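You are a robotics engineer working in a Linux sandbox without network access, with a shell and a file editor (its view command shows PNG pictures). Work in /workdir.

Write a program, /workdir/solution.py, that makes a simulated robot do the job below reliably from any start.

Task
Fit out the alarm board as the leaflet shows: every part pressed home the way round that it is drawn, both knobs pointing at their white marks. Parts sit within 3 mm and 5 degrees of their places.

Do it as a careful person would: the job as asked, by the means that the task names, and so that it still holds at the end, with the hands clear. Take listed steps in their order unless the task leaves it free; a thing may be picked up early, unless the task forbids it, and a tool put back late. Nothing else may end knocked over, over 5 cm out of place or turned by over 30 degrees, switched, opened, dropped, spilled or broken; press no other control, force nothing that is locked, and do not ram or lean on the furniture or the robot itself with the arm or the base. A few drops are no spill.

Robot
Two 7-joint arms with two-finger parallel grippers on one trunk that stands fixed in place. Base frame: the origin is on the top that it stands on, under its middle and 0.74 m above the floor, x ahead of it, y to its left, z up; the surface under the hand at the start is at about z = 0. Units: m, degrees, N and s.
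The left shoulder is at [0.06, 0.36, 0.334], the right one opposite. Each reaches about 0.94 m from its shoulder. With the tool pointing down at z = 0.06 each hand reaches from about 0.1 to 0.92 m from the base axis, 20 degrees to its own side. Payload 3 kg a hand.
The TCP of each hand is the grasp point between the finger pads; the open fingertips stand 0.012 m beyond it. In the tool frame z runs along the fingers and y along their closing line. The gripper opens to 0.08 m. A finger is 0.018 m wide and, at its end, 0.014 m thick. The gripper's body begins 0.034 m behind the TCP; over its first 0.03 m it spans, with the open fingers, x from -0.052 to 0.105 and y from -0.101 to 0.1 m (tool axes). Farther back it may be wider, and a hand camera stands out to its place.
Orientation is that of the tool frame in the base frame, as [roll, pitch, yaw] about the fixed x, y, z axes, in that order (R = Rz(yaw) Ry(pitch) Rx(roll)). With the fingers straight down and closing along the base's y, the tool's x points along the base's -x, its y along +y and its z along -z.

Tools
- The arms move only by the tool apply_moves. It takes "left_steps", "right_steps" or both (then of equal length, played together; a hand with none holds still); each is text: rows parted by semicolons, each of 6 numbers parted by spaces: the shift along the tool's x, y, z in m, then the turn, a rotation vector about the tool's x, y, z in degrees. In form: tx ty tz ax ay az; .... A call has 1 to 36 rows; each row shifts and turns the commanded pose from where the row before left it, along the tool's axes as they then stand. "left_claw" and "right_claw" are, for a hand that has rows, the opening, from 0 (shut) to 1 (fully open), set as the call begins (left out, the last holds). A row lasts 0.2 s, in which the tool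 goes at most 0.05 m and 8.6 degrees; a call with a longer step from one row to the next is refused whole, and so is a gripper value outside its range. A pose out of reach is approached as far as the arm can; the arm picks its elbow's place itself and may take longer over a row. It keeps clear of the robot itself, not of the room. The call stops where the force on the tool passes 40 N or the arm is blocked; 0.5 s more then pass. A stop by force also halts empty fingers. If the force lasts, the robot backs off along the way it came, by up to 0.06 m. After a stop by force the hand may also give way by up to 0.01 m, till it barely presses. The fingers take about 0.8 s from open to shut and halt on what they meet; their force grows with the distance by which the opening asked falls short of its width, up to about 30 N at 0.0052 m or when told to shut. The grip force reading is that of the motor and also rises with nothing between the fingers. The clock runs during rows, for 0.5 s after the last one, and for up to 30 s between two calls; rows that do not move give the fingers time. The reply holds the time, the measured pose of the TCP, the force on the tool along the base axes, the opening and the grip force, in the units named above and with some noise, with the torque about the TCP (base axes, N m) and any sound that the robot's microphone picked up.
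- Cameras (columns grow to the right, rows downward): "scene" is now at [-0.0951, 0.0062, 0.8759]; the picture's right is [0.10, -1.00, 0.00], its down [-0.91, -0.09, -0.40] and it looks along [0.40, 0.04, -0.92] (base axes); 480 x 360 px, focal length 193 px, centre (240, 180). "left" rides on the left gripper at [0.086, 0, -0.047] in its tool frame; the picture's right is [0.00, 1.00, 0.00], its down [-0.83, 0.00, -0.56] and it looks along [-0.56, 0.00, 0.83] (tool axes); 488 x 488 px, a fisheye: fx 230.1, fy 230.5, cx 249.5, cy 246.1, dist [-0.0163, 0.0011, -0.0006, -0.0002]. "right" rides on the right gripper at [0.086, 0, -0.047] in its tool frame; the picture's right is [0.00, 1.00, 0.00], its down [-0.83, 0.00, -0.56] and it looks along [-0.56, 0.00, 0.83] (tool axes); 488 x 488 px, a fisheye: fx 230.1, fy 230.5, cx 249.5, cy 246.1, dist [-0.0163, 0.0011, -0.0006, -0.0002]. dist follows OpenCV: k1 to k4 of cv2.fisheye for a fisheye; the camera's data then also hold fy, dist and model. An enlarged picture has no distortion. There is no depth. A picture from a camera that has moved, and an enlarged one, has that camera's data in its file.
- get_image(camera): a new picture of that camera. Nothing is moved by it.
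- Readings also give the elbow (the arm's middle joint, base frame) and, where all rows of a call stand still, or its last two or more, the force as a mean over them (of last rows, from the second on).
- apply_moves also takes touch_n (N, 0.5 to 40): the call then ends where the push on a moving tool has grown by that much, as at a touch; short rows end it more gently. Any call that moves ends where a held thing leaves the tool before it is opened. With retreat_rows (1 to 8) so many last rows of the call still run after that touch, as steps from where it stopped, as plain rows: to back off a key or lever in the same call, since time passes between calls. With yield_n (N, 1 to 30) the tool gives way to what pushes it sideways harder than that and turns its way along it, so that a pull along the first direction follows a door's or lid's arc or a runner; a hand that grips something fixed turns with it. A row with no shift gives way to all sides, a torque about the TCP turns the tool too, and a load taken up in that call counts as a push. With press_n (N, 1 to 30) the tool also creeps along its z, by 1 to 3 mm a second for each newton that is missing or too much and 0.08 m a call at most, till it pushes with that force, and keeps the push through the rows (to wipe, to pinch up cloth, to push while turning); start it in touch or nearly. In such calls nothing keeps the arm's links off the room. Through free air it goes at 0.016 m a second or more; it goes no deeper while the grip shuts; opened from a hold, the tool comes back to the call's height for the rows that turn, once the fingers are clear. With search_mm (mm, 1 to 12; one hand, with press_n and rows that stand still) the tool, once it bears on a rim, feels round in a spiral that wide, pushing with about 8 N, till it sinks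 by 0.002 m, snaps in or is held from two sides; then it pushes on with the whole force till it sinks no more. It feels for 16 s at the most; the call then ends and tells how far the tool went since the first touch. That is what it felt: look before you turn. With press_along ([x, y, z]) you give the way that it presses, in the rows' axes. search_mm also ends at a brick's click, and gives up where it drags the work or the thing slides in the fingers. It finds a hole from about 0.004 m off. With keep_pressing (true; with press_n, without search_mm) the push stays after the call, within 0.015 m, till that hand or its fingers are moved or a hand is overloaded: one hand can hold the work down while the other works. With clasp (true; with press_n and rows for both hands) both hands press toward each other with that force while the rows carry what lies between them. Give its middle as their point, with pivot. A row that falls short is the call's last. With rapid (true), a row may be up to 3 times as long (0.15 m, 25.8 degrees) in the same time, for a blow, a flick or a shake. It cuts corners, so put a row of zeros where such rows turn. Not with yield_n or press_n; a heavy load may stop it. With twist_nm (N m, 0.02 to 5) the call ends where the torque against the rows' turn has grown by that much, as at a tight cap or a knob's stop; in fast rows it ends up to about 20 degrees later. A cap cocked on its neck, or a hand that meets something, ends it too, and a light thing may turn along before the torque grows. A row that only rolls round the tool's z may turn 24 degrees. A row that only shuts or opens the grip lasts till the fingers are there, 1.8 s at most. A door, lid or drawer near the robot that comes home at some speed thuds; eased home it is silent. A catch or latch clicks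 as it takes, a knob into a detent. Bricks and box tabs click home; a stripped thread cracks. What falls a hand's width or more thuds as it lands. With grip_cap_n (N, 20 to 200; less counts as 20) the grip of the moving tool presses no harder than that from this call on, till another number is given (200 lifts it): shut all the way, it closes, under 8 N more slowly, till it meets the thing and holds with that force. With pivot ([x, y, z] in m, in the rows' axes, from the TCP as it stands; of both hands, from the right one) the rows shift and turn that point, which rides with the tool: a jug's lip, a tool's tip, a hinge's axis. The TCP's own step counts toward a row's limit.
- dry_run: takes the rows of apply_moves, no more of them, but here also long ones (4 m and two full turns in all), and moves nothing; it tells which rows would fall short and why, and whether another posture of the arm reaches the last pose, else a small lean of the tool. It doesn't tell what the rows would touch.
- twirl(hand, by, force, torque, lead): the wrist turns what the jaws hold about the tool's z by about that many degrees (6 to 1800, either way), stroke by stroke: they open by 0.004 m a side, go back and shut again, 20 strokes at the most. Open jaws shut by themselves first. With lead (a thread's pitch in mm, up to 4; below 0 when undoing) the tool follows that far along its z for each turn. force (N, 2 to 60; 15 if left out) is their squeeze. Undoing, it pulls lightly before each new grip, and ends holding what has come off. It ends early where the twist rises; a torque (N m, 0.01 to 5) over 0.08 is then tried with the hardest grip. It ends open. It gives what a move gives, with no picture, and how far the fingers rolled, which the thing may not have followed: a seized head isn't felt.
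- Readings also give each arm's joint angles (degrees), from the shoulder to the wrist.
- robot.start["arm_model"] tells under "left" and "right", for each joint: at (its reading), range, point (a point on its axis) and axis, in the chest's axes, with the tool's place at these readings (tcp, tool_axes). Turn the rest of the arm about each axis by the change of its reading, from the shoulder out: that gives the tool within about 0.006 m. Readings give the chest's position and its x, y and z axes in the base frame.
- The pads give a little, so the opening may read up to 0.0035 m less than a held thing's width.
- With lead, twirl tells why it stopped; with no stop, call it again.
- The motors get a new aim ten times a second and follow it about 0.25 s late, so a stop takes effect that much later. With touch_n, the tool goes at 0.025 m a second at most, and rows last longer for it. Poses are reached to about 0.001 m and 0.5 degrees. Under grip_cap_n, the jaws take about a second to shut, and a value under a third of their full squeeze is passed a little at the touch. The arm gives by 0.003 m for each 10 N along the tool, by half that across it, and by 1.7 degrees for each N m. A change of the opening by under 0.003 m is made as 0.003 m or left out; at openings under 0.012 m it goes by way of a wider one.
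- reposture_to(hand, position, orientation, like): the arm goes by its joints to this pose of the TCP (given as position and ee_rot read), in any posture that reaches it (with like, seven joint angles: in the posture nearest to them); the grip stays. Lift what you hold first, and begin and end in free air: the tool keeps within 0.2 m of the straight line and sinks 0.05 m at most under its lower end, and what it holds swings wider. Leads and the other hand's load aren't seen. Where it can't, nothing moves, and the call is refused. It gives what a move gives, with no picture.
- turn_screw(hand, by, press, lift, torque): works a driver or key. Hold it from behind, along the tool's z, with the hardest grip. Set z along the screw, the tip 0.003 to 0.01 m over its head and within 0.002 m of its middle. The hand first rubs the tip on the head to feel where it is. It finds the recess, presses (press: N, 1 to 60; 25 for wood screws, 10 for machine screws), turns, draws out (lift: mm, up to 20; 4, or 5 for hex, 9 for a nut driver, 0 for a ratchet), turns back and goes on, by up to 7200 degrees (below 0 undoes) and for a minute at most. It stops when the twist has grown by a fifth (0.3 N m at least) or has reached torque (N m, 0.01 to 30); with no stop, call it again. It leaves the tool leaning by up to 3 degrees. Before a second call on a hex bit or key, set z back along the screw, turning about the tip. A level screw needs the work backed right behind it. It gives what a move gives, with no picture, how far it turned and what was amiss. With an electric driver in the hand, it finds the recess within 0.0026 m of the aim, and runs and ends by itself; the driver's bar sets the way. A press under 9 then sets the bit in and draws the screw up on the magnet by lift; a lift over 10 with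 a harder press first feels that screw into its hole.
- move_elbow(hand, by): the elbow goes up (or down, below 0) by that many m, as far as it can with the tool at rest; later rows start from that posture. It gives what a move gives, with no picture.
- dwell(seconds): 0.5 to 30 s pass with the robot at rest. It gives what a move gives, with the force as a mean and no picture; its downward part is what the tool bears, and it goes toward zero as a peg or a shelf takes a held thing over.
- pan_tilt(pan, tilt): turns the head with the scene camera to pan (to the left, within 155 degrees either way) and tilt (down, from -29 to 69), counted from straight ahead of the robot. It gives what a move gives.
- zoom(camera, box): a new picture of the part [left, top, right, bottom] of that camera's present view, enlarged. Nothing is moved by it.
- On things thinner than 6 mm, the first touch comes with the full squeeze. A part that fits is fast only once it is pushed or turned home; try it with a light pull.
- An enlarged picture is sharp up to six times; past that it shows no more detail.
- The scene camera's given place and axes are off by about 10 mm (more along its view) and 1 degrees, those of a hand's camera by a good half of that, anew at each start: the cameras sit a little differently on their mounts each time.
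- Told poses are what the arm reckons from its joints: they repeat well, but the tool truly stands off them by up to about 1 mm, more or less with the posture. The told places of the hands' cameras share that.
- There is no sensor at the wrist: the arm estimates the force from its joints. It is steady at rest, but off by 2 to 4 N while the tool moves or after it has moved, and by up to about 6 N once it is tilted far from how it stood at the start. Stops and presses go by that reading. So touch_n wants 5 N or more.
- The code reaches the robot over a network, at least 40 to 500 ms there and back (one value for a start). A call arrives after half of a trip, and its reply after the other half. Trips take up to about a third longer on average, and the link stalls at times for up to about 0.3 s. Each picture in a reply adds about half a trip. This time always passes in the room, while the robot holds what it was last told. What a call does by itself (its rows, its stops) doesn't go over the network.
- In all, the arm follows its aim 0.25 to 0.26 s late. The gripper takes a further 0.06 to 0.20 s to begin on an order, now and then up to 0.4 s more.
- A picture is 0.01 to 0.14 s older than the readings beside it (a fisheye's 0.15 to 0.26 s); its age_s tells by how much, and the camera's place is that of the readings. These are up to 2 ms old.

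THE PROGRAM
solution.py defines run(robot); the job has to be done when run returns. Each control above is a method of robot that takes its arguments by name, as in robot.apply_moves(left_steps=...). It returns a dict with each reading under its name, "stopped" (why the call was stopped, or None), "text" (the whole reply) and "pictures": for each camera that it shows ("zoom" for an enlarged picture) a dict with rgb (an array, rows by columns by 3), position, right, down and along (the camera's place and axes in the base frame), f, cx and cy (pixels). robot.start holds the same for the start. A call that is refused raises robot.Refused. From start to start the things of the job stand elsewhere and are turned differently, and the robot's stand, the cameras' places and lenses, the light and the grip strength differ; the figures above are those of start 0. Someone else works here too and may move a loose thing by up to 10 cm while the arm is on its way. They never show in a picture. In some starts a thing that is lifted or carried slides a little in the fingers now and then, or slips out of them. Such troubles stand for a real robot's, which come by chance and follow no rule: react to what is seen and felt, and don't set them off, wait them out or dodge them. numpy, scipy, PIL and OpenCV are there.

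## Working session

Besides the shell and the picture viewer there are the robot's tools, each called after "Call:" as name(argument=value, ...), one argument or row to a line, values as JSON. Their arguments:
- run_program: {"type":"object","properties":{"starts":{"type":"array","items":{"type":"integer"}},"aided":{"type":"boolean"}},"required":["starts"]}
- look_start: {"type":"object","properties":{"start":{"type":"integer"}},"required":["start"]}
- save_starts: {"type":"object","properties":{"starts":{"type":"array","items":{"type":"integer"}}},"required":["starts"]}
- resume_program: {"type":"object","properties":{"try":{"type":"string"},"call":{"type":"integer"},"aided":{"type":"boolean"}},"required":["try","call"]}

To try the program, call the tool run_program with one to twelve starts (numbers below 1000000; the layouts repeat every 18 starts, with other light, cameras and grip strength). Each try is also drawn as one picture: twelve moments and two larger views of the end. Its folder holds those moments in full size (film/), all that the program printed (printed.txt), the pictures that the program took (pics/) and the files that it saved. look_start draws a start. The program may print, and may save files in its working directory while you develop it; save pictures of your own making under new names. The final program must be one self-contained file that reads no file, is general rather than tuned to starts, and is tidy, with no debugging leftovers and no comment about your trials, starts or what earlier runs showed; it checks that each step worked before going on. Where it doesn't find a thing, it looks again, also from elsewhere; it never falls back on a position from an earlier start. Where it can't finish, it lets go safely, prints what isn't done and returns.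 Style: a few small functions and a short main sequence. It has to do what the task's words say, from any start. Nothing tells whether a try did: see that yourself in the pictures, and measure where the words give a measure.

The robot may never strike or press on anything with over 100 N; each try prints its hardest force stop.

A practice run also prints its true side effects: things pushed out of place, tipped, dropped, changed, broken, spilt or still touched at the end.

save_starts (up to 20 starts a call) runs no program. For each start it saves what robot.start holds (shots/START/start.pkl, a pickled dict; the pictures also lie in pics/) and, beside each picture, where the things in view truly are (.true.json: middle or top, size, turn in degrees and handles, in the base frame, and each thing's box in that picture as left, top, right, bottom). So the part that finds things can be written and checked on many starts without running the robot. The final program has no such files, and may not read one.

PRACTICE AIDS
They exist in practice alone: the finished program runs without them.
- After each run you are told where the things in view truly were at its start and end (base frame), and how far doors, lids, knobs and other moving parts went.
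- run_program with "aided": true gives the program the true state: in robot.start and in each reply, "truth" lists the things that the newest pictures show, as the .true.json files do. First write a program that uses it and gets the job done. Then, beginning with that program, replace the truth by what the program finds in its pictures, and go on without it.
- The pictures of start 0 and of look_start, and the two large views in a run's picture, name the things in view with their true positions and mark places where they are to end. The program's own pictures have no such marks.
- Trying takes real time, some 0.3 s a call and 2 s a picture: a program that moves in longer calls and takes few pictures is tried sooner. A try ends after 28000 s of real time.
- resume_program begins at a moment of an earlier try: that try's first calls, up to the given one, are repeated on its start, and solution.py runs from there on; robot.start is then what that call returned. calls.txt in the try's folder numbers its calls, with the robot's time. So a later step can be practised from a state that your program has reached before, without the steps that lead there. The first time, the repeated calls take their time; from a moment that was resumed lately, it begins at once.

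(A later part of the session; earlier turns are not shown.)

```bash
cd /workdir && cat src/look.py src/view.py
```

```text
from arm import *
from search import *
# ---------------------------------------------------------------- finding things

SIDES = np.r_[np.eye(3), -np.eye(3)]
FLIPS = np.c_[np.zeros((24, 3)), Rotation.create_group("O").as_rotvec()]
SLANTS = unit(np.array([up for up in itertools.product((-1.0, 0.0, 1.0), repeat=3) if 0 < np.abs(up).sum() < 3]))


class Head:
    """The scene camera."""

    def __init__(self, robot):
        robot.pan_tilt(pan=0, tilt=62)
        self.robot, self.correction, self.calibrated = robot, np.eye(4), False
        self.whole = View(robot.get_image(camera="scene")["pictures"]["scene"], 1.0)
        self.table_colour = self.whole.colour_at(grid((0.14, 0), (0.05, 0.2), 0.01))

    def picture(self, points, zoom):
        """A view of the area that some points span, pieced together from enlarged pictures."""
        pixels, tile = self.whole.correct(self.correction).pixels(points).clip(0, self.whole.size), self.whole.size // zoom
        counts = np.ceil(np.ptp(pixels, axis=0) / tile).astype(int)
        corner = np.clip((pixels.min(0) + pixels.max(0) - counts * tile) / 2, 0, self.whole.size - counts * tile).astype(int)
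        tiles = [[self.robot.zoom(camera="scene", box=np.r_[corner + tile * (i, j), corner + tile * (i + 1, j + 1)].tolist())
                  ["pictures"]["zoom"] for i in range(counts[0])] for j in range(counts[1])]
        rgb = np.vstack([np.hstack([picture["rgb"] for picture in row]) for row in tiles])
        return View({**tiles[0][0], "rgb": rgb}, 0.95).correct(self.correction).balance(self.table_colour)


def map_ground(world, view):
    """Finds the bare table, the walls at its far and right edges, and the cloths on it."""
    spots = grid(CORNER + CELLS * MM / 2, CELLS * MM / 2 - MM, 2 * MM)
    pixels, size = view.pixels(spots), tuple(CELLS // 2)
    table, cloth = (np.uint8(broad((view.resembles(pixels, COLOURS.index(name)) * view.shows(pixels) > 0.5).reshape(size), 3))
                    for name in ("table", "cloth"))
    far, (right, left) = np.flatnonzero(table.sum(1) > 100)[-1], np.flatnonzero(table.sum(0) > 60)[[0, -1]]
    heights = np.where(cloth, np.minimum(0.014 + MM * cv2.distanceTransform(cloth, cv2.DIST_L2, 3), 0.035), 0)
    heights[:, left + 20:], heights[far - 5:], heights[:, :right + 5] = 0.035, 2, 2
    world.ground = heights.astype(np.float32).repeat(2, 0).repeat(2, 1)
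    world.bare = spots[cv2.erode(table, np.ones((9, 9))).ravel() > 0][::20]


def find_fixtures(world, view):
    """Finds the leaflet, the board and the trays."""
    for shape in (LEAFLET, BOARD, *TRAYS):
        middle, reach, yaws = ((0.62, 0), (0.2, 0.45), range(-120, -59, 5)) if shape is LEAFLET else ((0.36, 0), (0.26, 0.6), None)
        found = search(shape, [view], grid(middle, reach, 0.012), [10, 10, 4, 0.3, 0.3, 5], yaws=yaws, most=2500)
        if not found or found[0][1] < 0.3:
            raise Trouble("the leaflet, the board or a tray is not to be seen")
        pose = found[0][0]
        if shape is not LEAFLET:
            poses = [pose, pose @ turn("z", 180)] + ([world.fixtures[shape]] if shape in world.fixtures else [])
            fits = [fit(shape, pose, [view], [8, 8, 5, 0.3, 0.3, 3], blurs=(8, 5, 3, 2)) for pose in poses]
            pose = max(fits, key=lambda pair: pair[1] + match(shape, pair[0][None], [view])[0])[0]
        world.fixtures[shape] = level(pose)
        view.discount(shape, world.fixtures[shape])


def overview(job):
    job.use(None)
    view = job.head.picture(grid((0.45, 0), (0.45, 0.9), 0.15), 2)
    map_ground(job.world, view)
    find_fixtures(job.world, view)


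def refit(world, shape, views, blurs):
    """Fits the board or a tray anew, near where it was. Gives its pose in these views, or None."""
    pose, share = fit(shape, world.fixtures[shape], views, [3, 3, 1, 0.3, 0.3, 1], world.things(without=shape), blurs)
    if share > 0.5:
        world.fixtures[shape] = level(pose)
        return pose


def floor_spots(terrain, middle, reach, step):
    """Spots on the table, the trays and the board."""
    spots = grid(middle, reach, step)
    spots[:, 2] = terrain.height(spots, -8)
    return spots[spots[:, 2] < 0.015]


def glimpses(part, view, spots, others):
    """Places where a view may show a part: how much speaks for each, how well its colours agree, and the pose."""
    shape = part.shape
    for ups, keep in (([UP], 4), (SIDES[SIDES[:, 2] < 1], 5)):
        for pose, _ in search(shape, [view], spots, [3, 3, 3, 15, 15, 15], ups, most=600, keep=keep):
            pose, share = fit(shape, pose, [view], [2, 2, 2, 8, 8, 8], others, (2, 1, 1))
            score = match(shape, pose[None], [view])[0]
            doubt = sum(np.linalg.norm(apply(pose, shape.centre) - spot) < 0.015 for spot in part.mirages)
            if score * share > 0.22 and doubt < 2:
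                weight = score * share * evidence(shape, pose, [view], others) * shape.radius ** 2
                yield min(weight, 3.1e-5) if doubt else weight, score, pose


def find_parts(world, view, parts):
    """Looks for parts all over a view. The clearest are taken first, so that nothing is taken for two parts."""
    for part in parts:
        part.pose = None
    others = world.things()
    for shape, pose in others:
        view.discount(shape, pose, *((0.3, False) if shape is BOARD or shape in TRAYS else ()))
    spots = floor_spots(world.terrain(), (0.39, 0), (0.31, 0.75), 4 * MM)
    spots = spots[view.shows(view.pixels(spots))]
    for least in (9e-5, 3e-5):
        found = [(*row, shape) for shape, part in {part.shape: part for part in parts if part.pose is None}.items()
                 for row in glimpses(part, view, spots, others) if row[0] > least]
        for _, score, pose, shape in sorted(found, key=lambda row: -row[0]):
            part = next((part for part in parts if part.shape is shape and part.pose is None), None)
            if part and match(shape, pose[None], [view])[0] > 0.85 * score:
                part.pose = pose
                view.discount(shape, pose)


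def survey(job):
    """Finds everything anew with the scene camera."""
    overview(job)
    world = job.world
    view = job.head.picture(np.r_[grid((0.33, 0), (0.28, 0.6), 0.04)], 6)
    for shape in (BOARD, *TRAYS):
        refit(world, shape, [view], (6, 4, 2, 1.5, 1))
    find_parts(world, view, [part for part in world.parts if part.plugged is None])


def hunt(job, part):
    """Looks for a part with the hands' cameras: first where it was last, on the board and behind the shoulders."""
    world = job.world
    likely = np.array([[0.15, -0.36, 0], [0.15, 0.36, 0]] if part.lost_at is None else [part.lost_at, world.fixtures[BOARD][:3, 3]])
    spots = floor_spots(world.terrain(), (0.36, 0), (0.24, 0.64), 0.16)
    for spot in [*likely, *sorted(spots, key=lambda spot: np.linalg.norm(likely - spot, axis=1).min())]:
        with contextlib.suppress(Trouble):
            find_parts(world, look(job, spot * [1, 1, 0], 0.14, 0.26), [other for other in world.parts if other.pose is None])
        if part.pose is not None:
            return
    part.pose, part.mirages = world.seats(part)[0], []


def look(job, point, radius, away, earlier=(), arms=None):
    """Brings a hand's camera about that far away from a point, on another side than in earlier views, for a view."""
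    tools, costs = [], []
    for lean, sight, farther in itertools.product((0, -20, 20, -40), (10, 30, 45), (1, 1.25, 1.6)):
        spot = job.arms[0].camera[:3, 3] + farther * away * turn("y", -sight)[:3, 2]
        for yaw in range(0, 360, 24):
            tools.append(shift(*point) @ turn("z", yaw) @ turn("y", lean) @ DOWN @ shift(*-spot))
            costs.append(abs(lean) / 60 + abs(sight - lean - 32) / 30 + 2 * (farther - 1))
    tools, costs, terrain = np.array(tools), np.array(costs), job.world.terrain()
    sights = unit((tools @ job.arms[0].camera)[:, :3, 3] - point)
    for view in earlier:
        costs += 4 * np.exp(-np.sum((sights - unit(view.pose[:3, 3] - point)) ** 2, 1) / 0.35)
    costs += 60 * terrain.height(point + np.linspace(0.02, 0.07, 6)[:, None, None] * sights, 4).clip(max=0.04).mean(0)
    near, far = terrain.clearance(tools, np.r_[HAND_POINTS, finger_points(0.08)], (25, 45))
    costs += np.where(near < 0.02, np.inf, far < 0.025)
    for _, arm, _, joints in job.choices(arms or job.arms, tools, costs, terrain, Arm.reach)[:3]:
        job.use(arm)
        if arm.width < 0.07:
            arm.grip(0.08)
        with contextlib.suppress(NoWay):
            arm.travel(joints, terrain)
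            return arm.picture(point, radius)
    raise Trouble("no camera gets near enough")


def settle(world, part, views):
    """Finds exactly how a part lies in close views of it. Tells whether it is there."""
    shape, others, terrain = part.shape, world.things(without=part), world.terrain(without=part)
    pose, rated = part.pose, []
    for step in range(3):
        if step < 2:
            spots = floor_spots(terrain, apply(pose, shape.centre)[:2], 0.021, 3 * MM)
            guesses = [pose] + [guess for guess, _ in search(shape, views, spots, [3, 3, 3, 15, 15, 15], SLANTS, most=100)]
        else:
            body = shift(*(shape.solids[0][1].min(0) + shape.solids[0][1].max(0)) / 2)
            guesses = [pose @ body @ twist(flip) @ inverse(body) for flip in FLIPS]
            guesses = sorted(guesses, key=lambda guess: -evidence(shape, guess, views, others))[:8]
        for guess in guesses:
            pose, share = fit(shape, guess, views, [3, 3, 3, 10, 10, 10], others, (2.5, 1.5, 0.8, 0.4, 0.3))
            corners = apply(pose, shape.corners)
            share *= (corners[:, 2] - terrain.height(corners, -4).clip(max=0.014)).min() > -3 * MM
            rating = share + evidence(shape, pose, views, others)
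            rated.append((rating + crispness(shape, pose, views, others) + 0.05 * pose[2, 2], share > 0.5 and rating > 0.8, pose))
        _, found, pose = max(rated, key=lambda row: row[0])
    if found:
        world.put(part, pose)
    return found


def examine(job, part):
    """Looks closely at a part and its surroundings from two sides, and from a third if need be."""
    world, views = job.world, []
    part.mirages.append(part.middle)
    while len(views) < 2 or not settle(world, part, views):
        if len(views) == 3:
            part.plugged = None
            raise Trouble(f"the {part.name} is not where it was")
        views.append(look(job, part.middle, part.shape.radius + 0.04, 0.14, views))
        for shape in (BOARD, *TRAYS):
            beside = (np.abs(apply(inverse(world.fixtures[shape]), part.middle)) < shape.corners.max(0) + 0.04).all()
            if beside and len(views) == 2 and refit(world, shape, views, (3, 2, 1, 0.5)) is None and part.plugged is not None:
                raise Trouble("the board is not where it was")
    part.mirages.pop()
    for other in world.parts:
        if other is not part and other.pose is not None and other.plugged is None and np.linalg.norm(other.middle - part.middle) < 0.06:
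            settle(world, other, views)
    return views


# ---------------------------------------------------------------- calibration

def sight_board(view, guess):
    """The board's pose in a view of a camera that may sit some way off its told place."""
    poses = [polish(BOARD, guess, [view], [8, 8, 8, 1, 1, 2])[0]]
    poses += [pose for pose, _ in search(BOARD, [view], grid(guess[:2, 3], 0.048, 0.008), [7, 7, 8, 1, 1, 5], keep=2)]
    fits = [fit(BOARD, pose, [view], [5, 5, 8, 2, 2, 3], blurs=(4, 3, 2, 1, 0.5, 0.3)) for pose in poses]
    pose, share = max(fits, key=lambda pair: pair[1])
    return pose if share > 0.55 else None


def hand_eye(sightings, board):
    """The camera's correction and the board's pose that agree best with (view, points on the board, their pixels)."""
    def poses(x):
        return twist(x[:6]), board @ twist([x[6], x[7], 0, 0, 0, x[8]])

    def misses(x):
        correction, pose = poses(x)
        return np.concatenate([x[:6] / 0.03] + [(view.correct(correction).pixels(apply(pose, points)) - pixels).ravel()
                                                / view.scale / MM for view, points, pixels in sightings])
    result = least_squares(misses, np.zeros(9), loss="soft_l1", f_scale=0.5)
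    if result.fun.std() > 0.8:
        raise Trouble("the views of the board do not agree")
    return poses(result.x)


def calibrate_hand(job, arm):
    """Finds where a hand's camera sits from views of the board."""
    world, views, sightings = job.world, [], []
    marks = grid((0, 0), (0.09, 0.045), 0.045, 0.02)
    for x, y, radius, away in [(0, 0, 0.14, 0.24), *((x, y, 0.08, 0.15) for x, y in ((0.04, 0), (-0.04, 0), (0, 0.02), (0, -0.02)))]:
        view = look(job, apply(world.fixtures[BOARD], [x, y, 0.02]), radius, away, views[1:], [arm])
        if not views:
            arm.table_colour = view.colour_at(world.bare)
            view.balance(arm.table_colour)
        views.append(view)
        pose = sight_board(view, world.fixtures[BOARD])
        if pose is not None:
            pixels = view.pixels(apply(pose, marks))
            sightings.append((view, marks[view.shows(pixels)], pixels[view.shows(pixels)]))
            arm.correction, world.fixtures[BOARD] = hand_eye(sightings, level(pose))
    if len(sightings) < 4:
        raise Trouble("the board is not seen well")


def calibrate_head(job):
    """Finds where the scene camera sits from the board as the hands have seen it."""
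    job.use(None)
    board = job.world.fixtures[BOARD]
    pose = sight_board(job.head.picture(grid(board[:2, 3], 0.14, 0.14), 6), board)
    if pose is None:
        raise Trouble("the board is not where it was")
    job.head.correction, job.head.calibrated = board @ inverse(pose) @ job.head.correction, True
from shape import *
# ---------------------------------------------------------------- pictures

TABLE_TINT = np.array([0.86, 0.98, 1.04])


def soft(x):
    return 0.5 + 0.5 * np.tanh(x)


def broad(mask, radius):
    """What of a mask lies in or next to a disc of that radius which fits into it."""
    def depth(area):
        return cv2.distanceTransform(area.astype(np.uint8), cv2.DIST_L2, 5)
    return mask & (depth(depth(mask) < radius) < 1.45 * radius)


def camera_pose(picture):
    axes = Rotation.from_matrix(np.array([picture[name] for name in ("right", "down", "along")]).T)
    return frame(axes.as_matrix(), picture["position"])


class View:
    """A picture without distortion, with the place of its camera and how much each pixel resembles each colour."""

    def __init__(self, picture, depth, tool=np.eye(4), fingers=()):
        self.told = self.pose = camera_pose(picture)
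        self.f, self.middle = picture["f"], np.array([picture["cx"], picture["cy"]]) - 0.5
        self.raw = cv2.GaussianBlur(picture["rgb"].astype(np.float32), (0, 0), 0.8)
        self.size = np.array(self.raw.shape[1::-1])
        self.scale, self.tool, self.fingers = self.f / depth, tool, list(fingers)

    def correct(self, correction):
        """Puts the camera where it truly sits on its mount."""
        self.pose = self.tool @ correction @ inverse(self.tool) @ self.told
        return self

    def colour_at(self, points):
        """The usual colour of those of the points that show."""
        pixels = self.pixels(points)
        colours = self.sample(pixels[None, self.shows(pixels)], self.raw)[0] + 1
        return np.median(colours / colours.mean(1, keepdims=True), 0)

    def balance(self, table_colour):
        """Takes out the colour cast, given how the table looks to this camera, and rates the colours."""
        self.image = self.raw * (TABLE_TINT * table_colour.mean() / table_colour).astype(np.float32)
        light = self.image.max(2)
        red, green, blue = np.moveaxis(self.image, 2, 0) / (light + 10)
        warm, lush = red - blue, 1.155 * (green - (red + blue) / 2)
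        vivid, hue = soft((np.hypot(warm / 0.33, lush / 0.2) - 1) / 0.25), np.degrees(np.arctan2(lush, warm))
        window = np.ones((int(0.045 * self.scale) | 1,) * 2, np.uint8)
        around = cv2.morphologyEx(cv2.GaussianBlur(light, (0, 0), 1.5 * MM * self.scale), cv2.MORPH_CLOSE, window)
        dark, darkest = (soft((limit - light / (around + 1)) / (0.2 * limit)) for limit in (0.58, 0.3))
        warmth = np.log((red / TABLE_TINT[0] + 0.02) / (blue / TABLE_TINT[2] + 0.02))
        pale = (1 - vivid) * (1 - dark)
        tints = [pale * soft((warmth - low) / 0.02) * soft((high - warmth) / 0.02) for low, high in TINTS.values()]
        cloth = broad(cv2.blur(vivid * (np.abs(hue) < 35), (3, 3)) > 0.4, 0.017 * self.scale)
        hues = [vivid * ~cloth * np.exp(-0.5 * (((hue - mean + 180) % 360 - 180) / spread) ** 2) for mean, spread in HUES.values()]
        self.maps = np.array([np.maximum((1 - vivid) * dark, darkest), pale, *tints, *hues, cloth], np.float32)
        self.levels = {}
        return self

    def discount(self, shape, pose, left=0.0, wholly=True):
        """Fades the colours that a known thing accounts for: all that lie on it, or just its own strong ones."""
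        for (_, points), colour in zip(shape.solids, shape.colours):
            seen = apply(inverse(self.pose) @ pose, points)
            if seen[:, 2].min() > 5 * MM and (wholly or COLOURS[colour] not in ("pale", *TINTS)):
                corners = cv2.convexHull(self.project(seen).clip(-1e4, 1e4).round().astype(np.int32))
                mask = cv2.fillConvexPoly(np.zeros(self.size[::-1], np.uint8), corners, 1)
                where = np.nonzero(cv2.polylines(mask, [corners], True, 1, 3))
                rows = (slice(None) if wholly else colour, *where)
                self.maps[rows] = np.minimum(self.maps[rows], left)
        self.levels = {}

    def project(self, points):
        return points[..., :2] / np.maximum(points[..., 2:], MM) * self.f + self.middle

    def pixels(self, points):
        return self.project(apply(inverse(self.pose), points))

    def rays(self, pixels):
        return np.c_[(pixels - self.middle) / self.f, np.ones(len(pixels))]

    def shows(self, pixels, margin=0):
        return ((pixels > margin) & (pixels < self.size - 1 - margin)).all(-1)

    def sample(self, pixels, image):
        return cv2.remap(image, pixels.astype(np.float32), None, cv2.INTER_LINEAR, borderMode=cv2.BORDER_REPLICATE)

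    def resembles(self, pixels, colours, blur=0.0):
        """How much pixels resemble colours, in the picture blurred by about that many metres."""
        level = 2 ** int(np.log2(max(1, blur * self.scale)))
        if level not in self.levels:
            self.levels[level] = self.maps if level == 1 else np.array([cv2.GaussianBlur(cv2.resize(
                layer, None, fx=1 / level, fy=1 / level, interpolation=cv2.INTER_AREA), (0, 0), 0.8) for layer in self.maps])
        maps = self.levels[level]
        column, row = np.moveaxis(((pixels + 0.5) / level).clip(0, np.array(maps.shape[:0:-1]) - 1).astype(int), -1, 0)
        return maps[colours, row, column]
```

```bash
cd /workdir && cat src/geo.py src/search.py src/fit.py
```

```text
import contextlib
import functools
import itertools

import cv2
import numpy as np
from scipy import ndimage
from scipy.optimize import least_squares
from scipy.spatial import ConvexHull
from scipy.spatial.transform import Rotation

MM = 0.001
UP = np.array([0.0, 0.0, 1.0])


# ---------------------------------------------------------------- frames

def shift(x=0.0, y=0.0, z=0.0):
    T = np.eye(4)
    T[:3, 3] = x, y, z
    return T


def frame(rotation, position=(0, 0, 0)):
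    T = shift(*position)
    T[:3, :3] = rotation
    return T


def twist(v):
    """The frame that is shifted by v[:3] and turned by the rotation vector v[3:6]."""
    return frame(cv2.Rodrigues(np.array(v[3:6], float))[0], v[:3])


def turn(axis, degrees):
    return twist(np.r_[0, 0, 0, np.radians(degrees) * np.eye(3)["xyz".index(axis)]])


def inverse(T):
    return frame(T[:3, :3].T, -T[:3, :3].T @ T[:3, 3])


def apply(T, points):
    return np.asarray(points) @ T[:3, :3].T + T[:3, 3]


def rotvec(T):
    return Rotation.from_matrix(T[:3, :3]).as_rotvec()


def angle(T):
    return np.degrees(np.linalg.norm(rotvec(T)))


def distance(A, B):
    return np.linalg.norm(A[:3, 3] - B[:3, 3])


def unit(v):
    return v / np.maximum(np.linalg.norm(v, axis=-1, keepdims=True), 1e-12)


def chain(*choices):
    """Every product of one (frame, cost) pair from each list: the frames, and the sums of their costs."""
    frames, costs = np.eye(4)[None], np.zeros(1)
    for pairs in choices:
        more, extra = map(np.array, zip(*pairs))
        frames, costs = (frames[:, None] @ more).reshape(-1, 4, 4), (costs[:, None] + extra).ravel()
    return frames, costs


def slant(tools):
    """How far tools lean from pointing straight down, in degrees."""
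    return np.degrees(np.arccos(np.clip(-tools[..., 2, 2], -1, 1)))


def level(T):
    """The frame put flat on the table."""
    return shift(*T[:2, 3]) @ turn("z", np.degrees(np.arctan2(T[1, 0], T[0, 0])))


def metric(spread):
    """Three lengths in mm and three angles in degrees, as metres and radians."""
    return np.array(spread) * np.repeat([MM, np.pi / 180], 3)


DOWN = turn("y", 180)
from fit import *
# ---------------------------------------------------------------- searching pictures for shapes by their colours

def match(shape, poses, views, blur=0.0, sparse=1):
    """How well the colours in the pictures agree with the shape at each pose, from 0 to 1."""
    total, trust = np.zeros(len(poses)), np.full(len(poses), 1e-3)
    for view in views:
        T = (inverse(view.pose) @ poses).astype(np.float32)
        middles = T[:, :3, :3] @ shape.centre + T[:, :3, 3]
        inside = np.flatnonzero(view.shows(view.project(middles)))
        toward = np.rint(-3 * np.einsum("nij,ni->nj", T[inside, :3, :3], unit(middles[inside]))).astype(int)
        _, first, group = np.unique(toward @ [100, 10, 1], return_index=True, return_inverse=True)
        for k, direction in enumerate(toward[first]):
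            points, colours, weights = (row[::sparse] for row in shape.pattern(tuple(direction)))
            rows = inside[group == k]
            pixels = view.project(points @ T[rows, :3, :3].transpose(0, 2, 1) + T[rows, None, :3, 3])
            visible = view.shows(pixels)
            agreement = np.where(visible, view.resembles(pixels, colours, blur), 0.25) @ weights * sparse
            total[rows] += visible.mean(1) ** 6 * agreement
            trust[rows] += visible.mean(1) ** 6
    return total / trust


def evidence(shape, pose, views, others):
    """How much of the pictures a shape explains by its colours, less what speaks against it, in units of its own size."""
    total = 0.0
    for view in views:
        span = np.linspace(-1.2, 1.2, 70) * shape.radius * view.scale
        pixels = view.pixels(apply(pose, shape.centre)) + np.stack(np.meshgrid(span, span), -1).reshape(-1, 2)
        pixels = pixels[view.shows(pixels)]
        depth, colour = cast([(shape, pose)], view, pixels)
        pixels, depth, colour = (row[colour >= 0] for row in (pixels, depth, colour))
        if len(pixels):
            seen = cast([*others, *view.fingers], view, pixels)[0] > depth - 3 * MM
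            total += (view.resembles(pixels, colour) - 0.35)[seen].sum() / 70 ** 2 * 5
    return total / len(views)


def crispness(shape, pose, views, others):
    """How much of a shape's edges the pictures show, less what they lack of them, in units of its own girth."""
    total = 0.0
    for view in views:
        index, pixels, across, colours, _ = outline(shape, pose, view, others)
        if len(index):
            offsets, quality = find_edges(view, pixels, across, colours, 8)
            near = (quality * np.exp(-0.5 * (offsets / (0.4 * MM * view.scale)) ** 2)).max(1)
            total += (near / (near + 0.1) - 0.5) @ np.linalg.norm(shape.edges[index, 1], axis=1) / (6 * shape.radius)
    return total / len(views)


def polish(shape, pose, views, spread):
    """The pose nearby, within a spread in mm and degrees, at which the colours agree best, and its score."""
    random, spread = np.random.default_rng(0), metric(spread)
    mean = np.zeros(6)
    for width in np.geomspace(spread, 0.1 * spread, 12):
        steps = mean + width * random.normal(size=(160, 6))
        scores = match(shape, nudge(shape, pose, steps), views, blur=width[0]) - 0.003 * ((steps / spread) ** 2).sum(1)
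        mean = steps[np.argsort(-scores)[:8]].mean(0)
    poses = nudge(shape, pose, mean[None])
    return poses[0], match(shape, poses, views)[0]


def likely_spots(shape, spots, views, most):
    """Those spots at which the colours of the shape stand out most from their surroundings."""
    _, colours, weights = shape.pattern((0, 0, 3))
    mix = np.bincount(colours, np.abs(weights), len(COLOURS)) * (np.array(COLOURS) != "pale")
    response = np.zeros(len(spots))
    for view in views:
        share = np.tensordot(mix, view.maps, 1).astype(np.float32)
        near, far = (cv2.blur(share, (int(k * shape.radius * view.scale),) * 2) for k in (1.1, 3))
        pixels = view.pixels(spots + shape.centre[2] * UP)
        inside = view.shows(pixels)
        column, row = pixels[inside].astype(int).T
        response[inside] = np.maximum(response[inside], (near - far)[row, column])
    best = np.argsort(-response)[:most]
    return spots[best[response[best] > 0.2 * response.max(initial=0.01)]]


def upended(up):
    """The turn that brings a side of a thing to the top."""
    axis = np.cross(up, UP)
    return twist(np.r_[0, 0, 0, np.arccos(np.clip(up[2], -1, 1)) * (unit(axis) if axis.any() else np.eye(3)[0])])


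def resting(shape, attitude):
    """The shape in that attitude, standing on the origin with its middle above it."""
    return shift(*-apply(attitude, shape.centre)[:2], -apply(attitude, shape.corners)[:, 2].min()) @ attitude


def search(shape, views, spots, spread, ups=(UP,), yaws=None, most=400, keep=4):
    """The best (pose, score) pairs for a shape that rests over one of the spots with one of the given sides up."""
    spots = likely_spots(shape, spots, views, most)
    yaws = yaws or range(0, 360, 10 if shape.radius > 0.03 else 20)
    turns = [resting(shape, turn("z", yaw) @ upended(up)) for up in ups for yaw in yaws]
    poses = np.tile(turns, (len(spots), 1, 1))
    poses[:, :3, 3] += np.repeat(spots, len(turns), 0)
    poses = poses[np.argsort(-match(shape, poses, views, spread[0] * MM, sparse=6))[:len(poses) // 12 + 1]]
    scores, found = match(shape, poses, views, 0.7 * spread[0] * MM) + 0.04 * poses[:, 2, 2], []
    middles = poses[:, :3, :3] @ shape.centre + poses[:, :3, 3]
    while len(found) < keep and scores.max(initial=0) > 0.1:
        best = scores.argmax()
        found.append(polish(shape, poses[best], views, spread))
        near = np.linalg.norm(middles - middles[best], axis=1) < shape.radius
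        alike = (poses[:, :3, :3] * poses[best, :3, :3]).sum((1, 2)) > 2.2
        scores = np.where(near & alike, 0, scores - 0.06 * near)
    return sorted(found, key=lambda pair: -pair[1])


def grid(middle, reach, step, z=0.0):
    """Spots on a level grid."""
    x, y = (m + np.arange(-r, r + step / 2, step) for m, r in zip(middle, np.broadcast_to(reach, 2)))
    return np.stack(np.meshgrid(x, y, [z], indexing="ij"), -1).reshape(-1, 3)
from shape import *
# ---------------------------------------------------------------- fitting shapes to the edges in pictures

def cast(things, view, pixels):
    """Depth and colour at pixels, for (shape, pose) pairs."""
    rays = view.rays(pixels)
    cameras = [inverse(pose) @ view.pose for _, pose in things]
    hits = np.array([shape.cast(T[:3, 3], rays @ T[:3, :3].T) for (shape, _), T in zip(things, cameras)])
    depth, colour = hits[hits[:, 0].argmin(0), :, np.arange(len(rays))].T
    return depth, colour.astype(int)


def outline(shape, pose, view, others):
    """The edge points of a shape that show, with their pixels, normals, colours on each side and weights."""
    T = inverse(view.pose) @ pose
    points, normals = apply(T, shape.edges[:, 0]), shape.edges[:, 2:] @ T[:3, :3].T
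    facing = (np.einsum("nkj,nj->nk", normals, points) < 0).sum(1)
    sharp = (normals[:, 0] * normals[:, 1]).sum(1)
    keep = np.flatnonzero(((facing == 1) | ((facing == 2) & (sharp < 0.8))) & view.shows(view.project(points), 6))
    pixels = view.project(points[keep])
    along = view.project(points[keep] + shape.edges[keep, 1] @ T[:3, :3].T) - pixels
    across = unit(along)[:, ::-1] * [1, -1]
    depth, colour = cast([(shape, pose), *others, *view.fingers], view, np.r_[pixels - 1.5 * across, pixels + 1.5 * across, pixels])
    colour = colour.reshape(3, -1)[:2].T
    crease = colour[:, 0] == colour[:, 1]
    seen = (depth.reshape(3, -1)[2] > points[keep, 2] - 0.25 * MM) & ~(crease & (sharp[keep] > 0.75))
    weight = np.minimum(np.linalg.norm(along, axis=1) / 5, 1) * np.where(crease, 0.4, 1)
    return keep[seen], pixels[seen], across[seen], colour[seen], weight[seen]


def find_edges(view, pixels, across, colours, reach):
    """Along each normal, the offsets of the likeliest edges in the picture and how good they are."""
    steps = np.arange(-reach - 3, reach + 4)
    spots = pixels[:, None] + steps[None, :, None] * across[:, None]
    profile = sum(view.sample(spots + k * across[:, None, ::-1] * [1, -1], view.image) for k in (-2, 0, 2)) / 3
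    slope = np.linalg.norm(profile[:, 4:-2] - profile[:, 2:-4], axis=2)
    contrast = np.linalg.norm(profile[:, 5:-1] - profile[:, 1:-5], axis=2) / (profile[:, 3:-3].max(2) + 25)
    quality = contrast ** 2 / (contrast ** 2 + 0.2 ** 2)
    colours = np.where(np.isin(colours, [COLOURS.index(tint) for tint in TINTS]), COLOURS.index("pale"), colours)
    for side, beside in zip(colours.T[..., None], (spots[:, :-6], spots[:, 6:])):
        quality *= np.where(side < 0, 1, 0.1 + 0.9 * np.maximum(view.resembles(beside, side), 0.3 * view.resembles(beside, 0)))
    before, here, after = slope[:, :-2], slope[:, 1:-1], slope[:, 2:]
    quality = quality[:, 1:-1] * ((here > before) & (here >= after))
    offset = steps[4:-4] + 0.5 * (after - before) / np.maximum(2 * here - before - after, 1e-6)
    best = np.argsort(-quality, axis=1)[:, :4]
    return np.take_along_axis(offset, best, 1).clip(-reach, reach), np.take_along_axis(quality, best, 1)


def nudge(shape, pose, steps):
    """The pose shifted and turned about the shape's middle, in its own axes, by each row of steps."""
    moves = np.tile(np.eye(4), (len(steps), 1, 1))
    moves[:, :3, :3] = Rotation.from_rotvec(steps[:, 3:]).as_matrix()
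    moves[:, :3, 3] = shape.centre + steps[:, :3] - moves[:, :3, :3] @ shape.centre
    return pose @ moves


def fit(shape, pose, views, spread, others=(), blurs=(1.5, 0.8, 0.4, 0.25), axes=np.eye(4)):
    """The pose nearby at which a shape lies on the edges in the pictures, and the share of its outline that is found.

    spread is how far the pose may be off, in mm and degrees along the axes; blurs are the mm that each round forgives.
    """
    stiffness = np.kron(np.eye(2), axes[:3, :3].T @ pose[:3, :3]) / metric(spread)[:, None]
    prior, moved = stiffness.T @ stiffness, np.zeros(6)
    for blur in blurs:
        rows = []
        for view in views:
            index, pixels, across, colours, weight = outline(shape, pose, view, others)
            if len(index):
                T, points, width = inverse(view.pose) @ pose, shape.edges[index, 0], max(blur * MM * view.scale, 1.0)
                slope = np.c_[across * view.f, (across * (view.middle - pixels)).sum(1)] / apply(T, points)[:, 2:] @ T[:3, :3]
                offsets, quality = find_edges(view, pixels, across, colours, int(2.5 * width) + 3)
                rows.append((np.c_[slope, np.cross(points - shape.centre, slope)] / width, offsets / width, quality, weight,
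                             colours[:, 0] != colours[:, 1]))
        if not rows:
            return pose, 0.0
        (slopes, offsets, quality, weight, border), step = map(np.concatenate, zip(*rows)), np.zeros(6)
        for width in np.geomspace(1, 0.65, 8):
            miss = offsets - (slopes @ step)[:, None]
            match = quality * np.exp(-0.5 * (miss / width) ** 2)
            share = match / (match.sum(1, keepdims=True) + 0.08) * weight[:, None] / (3 * width) ** 2
            step = step + np.linalg.solve((slopes.T * share.sum(1)) @ slopes + prior,
                                          slopes.T @ (share * miss).sum(1) - prior @ (moved + step))
        pose, moved = nudge(shape, pose, step[None])[0], moved + step
    near = (quality * np.exp(-0.5 * miss ** 2)).max(1)
    return pose, float(np.average(1.1 * near / (near + 0.1), weights=weight * border + 1e-9))
```

```bash
cd /workdir && cat src/plan.py src/world.py
```

```text
from look import *
# ---------------------------------------------------------------- choosing how to hold and where to put

LEANS = np.arange(-112, 113, 4)  # by how much a part may be turned from upright, about the closing line, when it is set down


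def grips(part, yaws, width, x, z, half, leeway):
    """Poses of the tool in a part's frame for one of its GRIPS, as the part now lies, and their costs."""
    offsets = np.unique(np.linspace(-leeway, leeway, 5 if leeway > 5 else 3))
    frames, costs = chain([(shift(x * MM, 0, z * MM) @ turn("z", yaw), 0) for yaw in yaws],
                          [(shift(along * MM), 0.6 * abs(along) / max(leeway, 1)) for along in offsets],
                          [(turn("y", tilt) @ DOWN, 0) for tilt in range(-180, 180, 9 if yaws is ROUND else 4)],
                          [(shift(0, 0, (deep - half) * MM), (6 / deep) ** 2) for deep in (2.4, 3, 3.8, 5, 6.5, 8.5, 11, 14)
                           if deep < half + 9])
    frames = frames @ shift(0, 0, -12 * MM)
    tools = part.pose @ frames
    usable = (slant(tools) < 56) & (np.abs(tools[:, 2, 1]) < 0.72)
    frames, costs = frames[usable], costs[usable] + slant(tools[usable]) / 60 + 3 * tools[usable, 2, 1] ** 2
    across, sideways, deep = np.moveaxis((part.shape.edges[::2, 0] - frames[:, None, :3, 3]) @ frames[:, :3, :3], 2, 0) / MM
    blocked = (deep < -30) | ((np.abs(across) < 10) & (deep < 13) & (np.abs(sideways) > width / 2 + 0.3))
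    return frames, np.where(blocked.any(1), np.inf, costs)


def seatings(world, part, frames, width, terrain, costs):
    """For each of a part's seats and each way of holding it: the tool's pose and its cost."""
    tools = world.seats(part)[:, None] @ frames
    return tools, np.array([terrain.crowding(row, width, costs + np.where(slant(row) < 26, (slant(row) / 14) ** 2, np.inf))
                            for row in tools])


def rests(shape, frames, width, costs, drop=0.0):
    """For each of the LEANS and each way of holding a shape: the tool's pose to set it down on the origin, and its cost.

    The part will tip on till its middle is lowest. It should not tip far, and it should end as upright as can be.
    """
    poses = np.tile(np.eye(4), (len(LEANS), len(frames), 1, 1))
    for row, lean in zip(poses, LEANS):
        row[:, :3, :3] = Rotation.from_rotvec(np.radians(lean) * frames[:, :3, 1]).as_matrix()
        row[:, :2, 3], row[:, 2, 3] = -row[:, :2, :3] @ shape.centre, drop - (row[:, 2, :3] @ shape.corners.T).min(1)
    heights = np.pad(poses[..., 2, :] @ np.r_[shape.centre, 1], ((1, 1), (0, 0)), constant_values=1)
    ends = np.arange(len(LEANS))[:, None] + np.argmin([heights[:-2], heights[1:-1], heights[2:]], 0) - 1
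    for _ in range(5):
        ends = np.take_along_axis(ends, ends, 0)
    costs = costs + 8 + ndimage.maximum_filter1d(np.abs(LEANS[ends]), 3, 0) / 11 + np.abs(LEANS[ends] - LEANS[:, None]) / 6
    tools = poses @ frames
    return tools, np.array([FLAT.crowding(row, width, cost + slant(row) / 60) for row, cost in zip(tools, costs)])


def best_grasp(job, part, terrain, grip):
    """The best way to use one of a part's GRIPS, as a list of at most one (cost, arm, posture above it, frame, width).

    Best is a hold in which the part goes straight home; next best one in which it can be stood upright.
    """
    width, (frames, costs) = grip[1] * MM, grips(part, *grip)
    costs = terrain.crowding(part.pose @ frames, width, costs)
    frames, costs = frames[costs < np.inf], costs[costs < np.inf]
    if not len(frames):
        return []
    homes, homing = seatings(job.world, part, frames, width, terrain, costs)
    laying = rests(part.shape, frames, width, costs)[1].min(0) + len(job.setbacks)
    least = np.minimum(homing.min(0), laying)

    def onward(arm, k):
        found = job.choices([arm], homes[:, k], homing[:, k], terrain, Arm.reach_down)
        return min([laying[k] + 0.5] + [choice[0] for choice in found]) - least[k]
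    found = job.choices(job.arms, part.pose @ frames, least, terrain, Arm.reach_down, onward)
    return [(cost, arm, joints, frames[k], width) for cost, arm, k, joints in found[:1] if cost < np.inf]


def choose_grasp(job, part):
    """An arm, its posture above a part, the tool's pose in the part's frame and the part's width there, or None."""
    terrain = job.world.terrain(without=part)
    options = [option for grip in GRIPS[part.name] for option in best_grasp(job, part, terrain, grip)]
    return min(options, key=lambda option: option[0])[1:] if options else None


def choose_seat(job, arm):
    """The posture above the seat that suits the held part best and the number of that seat, or None."""
    terrain, hold = job.world.terrain(), shift(0, 0, 0.8 * MM) @ inverse(arm.held)
    tools, costs = seatings(job.world, arm.part, hold[None], arm.width + 0.7 * MM, terrain, np.zeros(1))
    for _, _, number, joints in job.choices([arm], tools[:, 0], costs[:, 0], terrain, Arm.reach_down):
        return joints, number


def choose_rest(job, arm):
    """A posture and the tool's pose below it to set the held part down on a free spot."""
    terrain, shape = job.world.terrain(), arm.part.shape
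    spots = floor_spots(terrain, (0.33, 0), (0.2, 0.5), 0.02)
    tight, roomy = (terrain.height(spots, margin) - terrain.height(spots, -margin) < MM
                    for margin in (int(shape.radius / MM) + extra for extra in (3, 18)))
    places = np.where(tight, 1.5 * ~roomy, np.inf) + 2 * (terrain.height(spots, 112) > 0.05) + 2 * job.visits(spots, 0.05)
    places += 2 * np.linalg.norm(spots - arm.pose[:3, 3], axis=1)
    places += 5 * np.linalg.norm(spots - [0.36, job.world.fixtures[BOARD][1, 3], 0], axis=1) + 25 * np.maximum(0, 0.28 - spots[:, 0])
    for drop in (0, 0.005, 0.012):
        holds, costs = (row[:, 0] for row in rests(shape, inverse(arm.held)[None], arm.width, np.zeros(1), drop))
        tools, costs = chain([(shift(*spots[k]), places[k]) for k in np.argsort(places)[:60]],
                             [(turn("z", yaw), 0) for yaw in range(0, 360, 24)], [(holds[k], costs[k]) for k in np.argsort(costs)[:4]])
        costs = terrain.crowding(tools, arm.width, costs + 3 * (tools @ arm.held)[:, 0, 2] ** 2)
        for _, _, k, joints in job.choices([arm], tools, costs, terrain, Arm.reach_down):
            return joints, tools[k]
    raise Trouble("there is no free spot for it")


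def drags(job, part, terrain):
    """The best few shifts that take a part into the open without meeting anything."""
    ways = np.array([apply(turn("z", yaw), [far, 0, 0]) for yaw in range(0, 360, 15) for far in (0.015, 0.03, 0.05, 0.07)])
    swept = apply(part.pose, part.shape.edges[:, 0]) + np.linspace(0, 1, 36)[:, None, None, None] * ways[:, None]
    gaps = (swept[..., 2] - terrain.height(swept)).clip(max=0).sum(2)
    costs = np.where((gaps < gaps[0] - 5 * MM).any(0), np.inf, 10 * np.linalg.norm(ways, axis=1))
    costs += 2 * job.visits(part.middle + ways, 0.035)
    for margin, high in ((2, 0.008), (8, 0.008), (16, 0.008), (26, 0.008), (35, 0.1), (55, 0.1), (75, 0.1)):
        costs += terrain.height(part.middle + ways, int(part.shape.radius / MM) + margin) > high
    return [shift(*ways[k]) for k in np.argsort(costs)[:6] if costs[k] < np.inf]


def choose_drag(job, part):
    """An arm, its posture above a part, the tool's pose with its shut fingers on the part and a shift for it, or None."""
    terrain, points = job.world.terrain(without=part), apply(part.pose, part.shape.edges[:, 0])
    top = points[points[:, 2] > points[:, 2].max() - 0.5 * MM].mean(0)
    tools, leans = chain([(shift(*top) @ turn("z", yaw), 0) for yaw in range(0, 360, 15)],
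                         [(turn("y", tilt) @ DOWN @ shift(9 * MM * np.sign(tilt), 0, -12 * MM), abs(tilt) / 30)
                          for tilt in (-48, -40, -32, -24, 24, 32, 40, 48)])
    for way in drags(job, part, terrain):
        costs = terrain.crowding(way @ tools, 0, terrain.crowding(tools, 0, leans))
        found = job.choices(job.arms, tools, costs, terrain, Arm.reach_down, lambda arm, k: arm.reach_down(way @ tools[k], terrain)[0])
        for _, arm, k, joints in (choice for choice in found if choice[0] < np.inf):
            return arm, joints, tools[k], way
from models import *
# ---------------------------------------------------------------- what stands where, and the room around it

CORNER, CELLS = np.array([-0.3, -1.1]), np.array([1300, 2200])
GAP = 2.5 * MM


def lattice(x, y, z, step):
    """Points all over a box that is given by its spans in mm."""
    points = np.array(list(itertools.product(*(np.linspace(a, b, int(np.ceil((b - a) / step)) + 1) for a, b in (x, y, z)))))
    return points[((points == points.min(0)) | (points == points.max(0))).any(1)] * MM


FINGER_POINTS = np.r_[lattice((-9, 9), (0.6, 17.5), (-6, 12), 3), lattice((-11, 11), (3, 23.5), (-14, -6), 5),
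                      lattice((-11, 11), (3, 29.5), (-34, -14), 7)]
HAND_POINTS = np.r_[lattice((-20, 20), (-96, 96), (-42, -34), 8), lattice((-26, 26), (-102, 102), (-105, -42), 13),
                    lattice((-51.5, -26), (-16, 16), (-92, -44.5), 8), lattice((26, 96), (-20, 20), (-64, -51), 8),
                    lattice((80, 105), (-20, 20), (-95, -64), 10)]


def finger_points(width):
    """Points all over the fingers, from where they hold something of that width to where they have let go of it."""
    points = FINGER_POINTS + [0, width / 2, 0]
    return np.r_[points, points * [1, -1, 1]]


class Terrain:
    """The height of everything on the table, on a grid of 1 mm."""

    def __init__(self, ground, things):
        heights = np.zeros_like(ground)
        for points in sorted((apply(pose, points) for shape, pose in things for _, points in shape.solids),
                             key=lambda points: points[:, 2].max()):
            corners = cv2.convexHull(((points[:, :2] - CORNER)[:, ::-1] / MM * 16).astype(np.int32))
            cv2.fillConvexPoly(heights, corners, float(points[:, 2].max()), shift=4)
        self.maps = {0: np.maximum(heights, ground)}
        coarse = cv2.dilate(self.maps[0], np.ones((11, 11), np.uint8))[::10, ::10]
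        self.surroundings = np.lib.stride_tricks.sliding_window_view(np.pad(coarse, 10, "edge"), (21, 21))

    def height(self, points, margin=0):
        """The highest ground within a margin (mm) around points; with a margin below 0, the lowest."""
        if margin not in self.maps:
            disc = cv2.getStructuringElement(cv2.MORPH_ELLIPSE if abs(margin) < 8 else cv2.MORPH_RECT, (2 * abs(margin) + 1,) * 2)
            self.maps[margin] = (cv2.dilate if margin > 0 else cv2.erode)(self.maps[0], disc)
        return self.maps[margin][self.cells(points, 1)]

    def cells(self, points, size):
        return tuple((((points[..., k] - CORNER[k]) / (size * MM)) + 0.5).astype(int).clip(0, CELLS[k] // size - 1) for k in (0, 1))

    def clearance(self, tools, points, margins):
        """For each margin and each pose of the tool, the least height of points of the hand above the ground."""
        tools, points = np.float32(tools), np.float32(points)
        placed = points @ tools[:, :3, :3].transpose(0, 2, 1) + tools[:, None, :3, 3]
        return np.array([(placed[..., 2] - self.height(placed, margin)).min(-1) for margin in margins])

    def crowding(self, tools, width, costs):
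        """Adds to the costs of poses for how tight they are with that width in the hand; infinite where it would touch."""
        costs = costs + np.where(slant(tools) < 60, 0, np.inf)
        for points, margins, heights in ((finger_points(width), (1, 2, 4), (0.3, 0.9, 1.9)), (HAND_POINTS, (5, 12, 25), (1, 3, 3))):
            free = np.flatnonzero(costs < np.inf)
            for rows in np.array_split(free, len(free) // 1000 + 1):
                tight = self.clearance(tools[rows], points, margins) < np.array(heights)[:, None] * MM
                costs[rows] += np.where(tight[0], np.inf, [1.5, 0.5] @ tight[1:])
        return costs

    def headroom(self, balls):
        """For rows of balls that cover an arm, their least distance from the ground."""
        cells = self.cells(balls, 10)
        x, y = (np.float32(CORNER[k] + 0.01 * (cells[k][..., None] + np.arange(-10, 11)) - balls[..., k, None]) for k in (0, 1))
        z = (np.float32(balls[..., 2, None, None]) - self.surroundings[cells]).clip(0)
        return np.sqrt((x[..., None] ** 2 + y[..., None, :] ** 2 + z ** 2).min((1, 2, 3))) - 0.065


class Flat(Terrain):
    """A table with nothing on it."""

    def clearance(self, tools, points, margins):
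        corners = points[ConvexHull(points).vertices]
        return np.tile((tools[:, 2, :3] @ corners.T).min(1) + tools[:, 2, 3], (len(margins), 1))


FLAT = Flat(np.zeros(CELLS, np.float32), [])


class Part:
    """A part, its place on the board, and what is known of it."""

    def __init__(self, name, x, y, z):
        self.name, self.shape, self.place = name, SHAPES[name], shift(x * MM, y * MM, z * MM)
        self.pose = self.plugged = None  # where it is; and where on the board, while it is in its socket
        self.pressed = self.done = False
        self.lost_at, self.mirages = None, []  # where it was last, and where it was not, though it seemed to be

    @property
    def middle(self):
        return apply(self.pose, self.shape.centre)


class World:
    """What is known of the table and the things on it."""

    def __init__(self):
        self.parts = [Part(*place) for place in PLACES]
        self.fixtures = {}
        self.ground = np.zeros(CELLS, np.float32)
        self.bare = np.zeros((0, 3))

    def things(self, without=None):
        """Shapes and poses of all that is known, but for one part or fixture."""
        for part in self.parts:
            if part.plugged is not None:
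                part.pose = self.fixtures[BOARD] @ part.plugged
        return ([(shape, pose) for shape, pose in self.fixtures.items() if shape is not without]
                + [(part.shape, part.pose) for part in self.parts if part.pose is not None and part is not without])

    def terrain(self, without=None):
        return Terrain(self.ground, [(TRUNK, np.eye(4)), *self.things(without)])

    def seats(self, part):
        """The poses in which a part is home."""
        ways = SYMMETRY.get(part.name, 1)
        return np.array([self.fixtures[BOARD] @ part.place @ turn("z", 360 * k / ways) for k in range(ways)])

    def misfit(self, part):
        """How a part lies against the nearest of its seats: aside and too high (m), tipped and turned (degrees)."""
        offset = min((inverse(seat) @ part.pose for seat in self.seats(part)), key=angle)
        turned = 0 if part.name == "siren" else np.degrees(rotvec(offset)[2])
        return np.linalg.norm(offset[:2, 3]), offset[2, 3], slant(offset @ DOWN), turned

    def put(self, part, pose):
        """Notes where a part is. One that is in its socket goes along with the board from now on."""
        part.pose, part.plugged, part.lost_at = pose, None, pose[:3, 3]
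        aside, high, tipped, turned = self.misfit(part)
        if aside < 2.5 * MM and high < 4 * MM and tipped < 8 and (abs(turned) < 20 or part.name == "knob"):
            part.plugged = inverse(self.fixtures[BOARD]) @ pose
```

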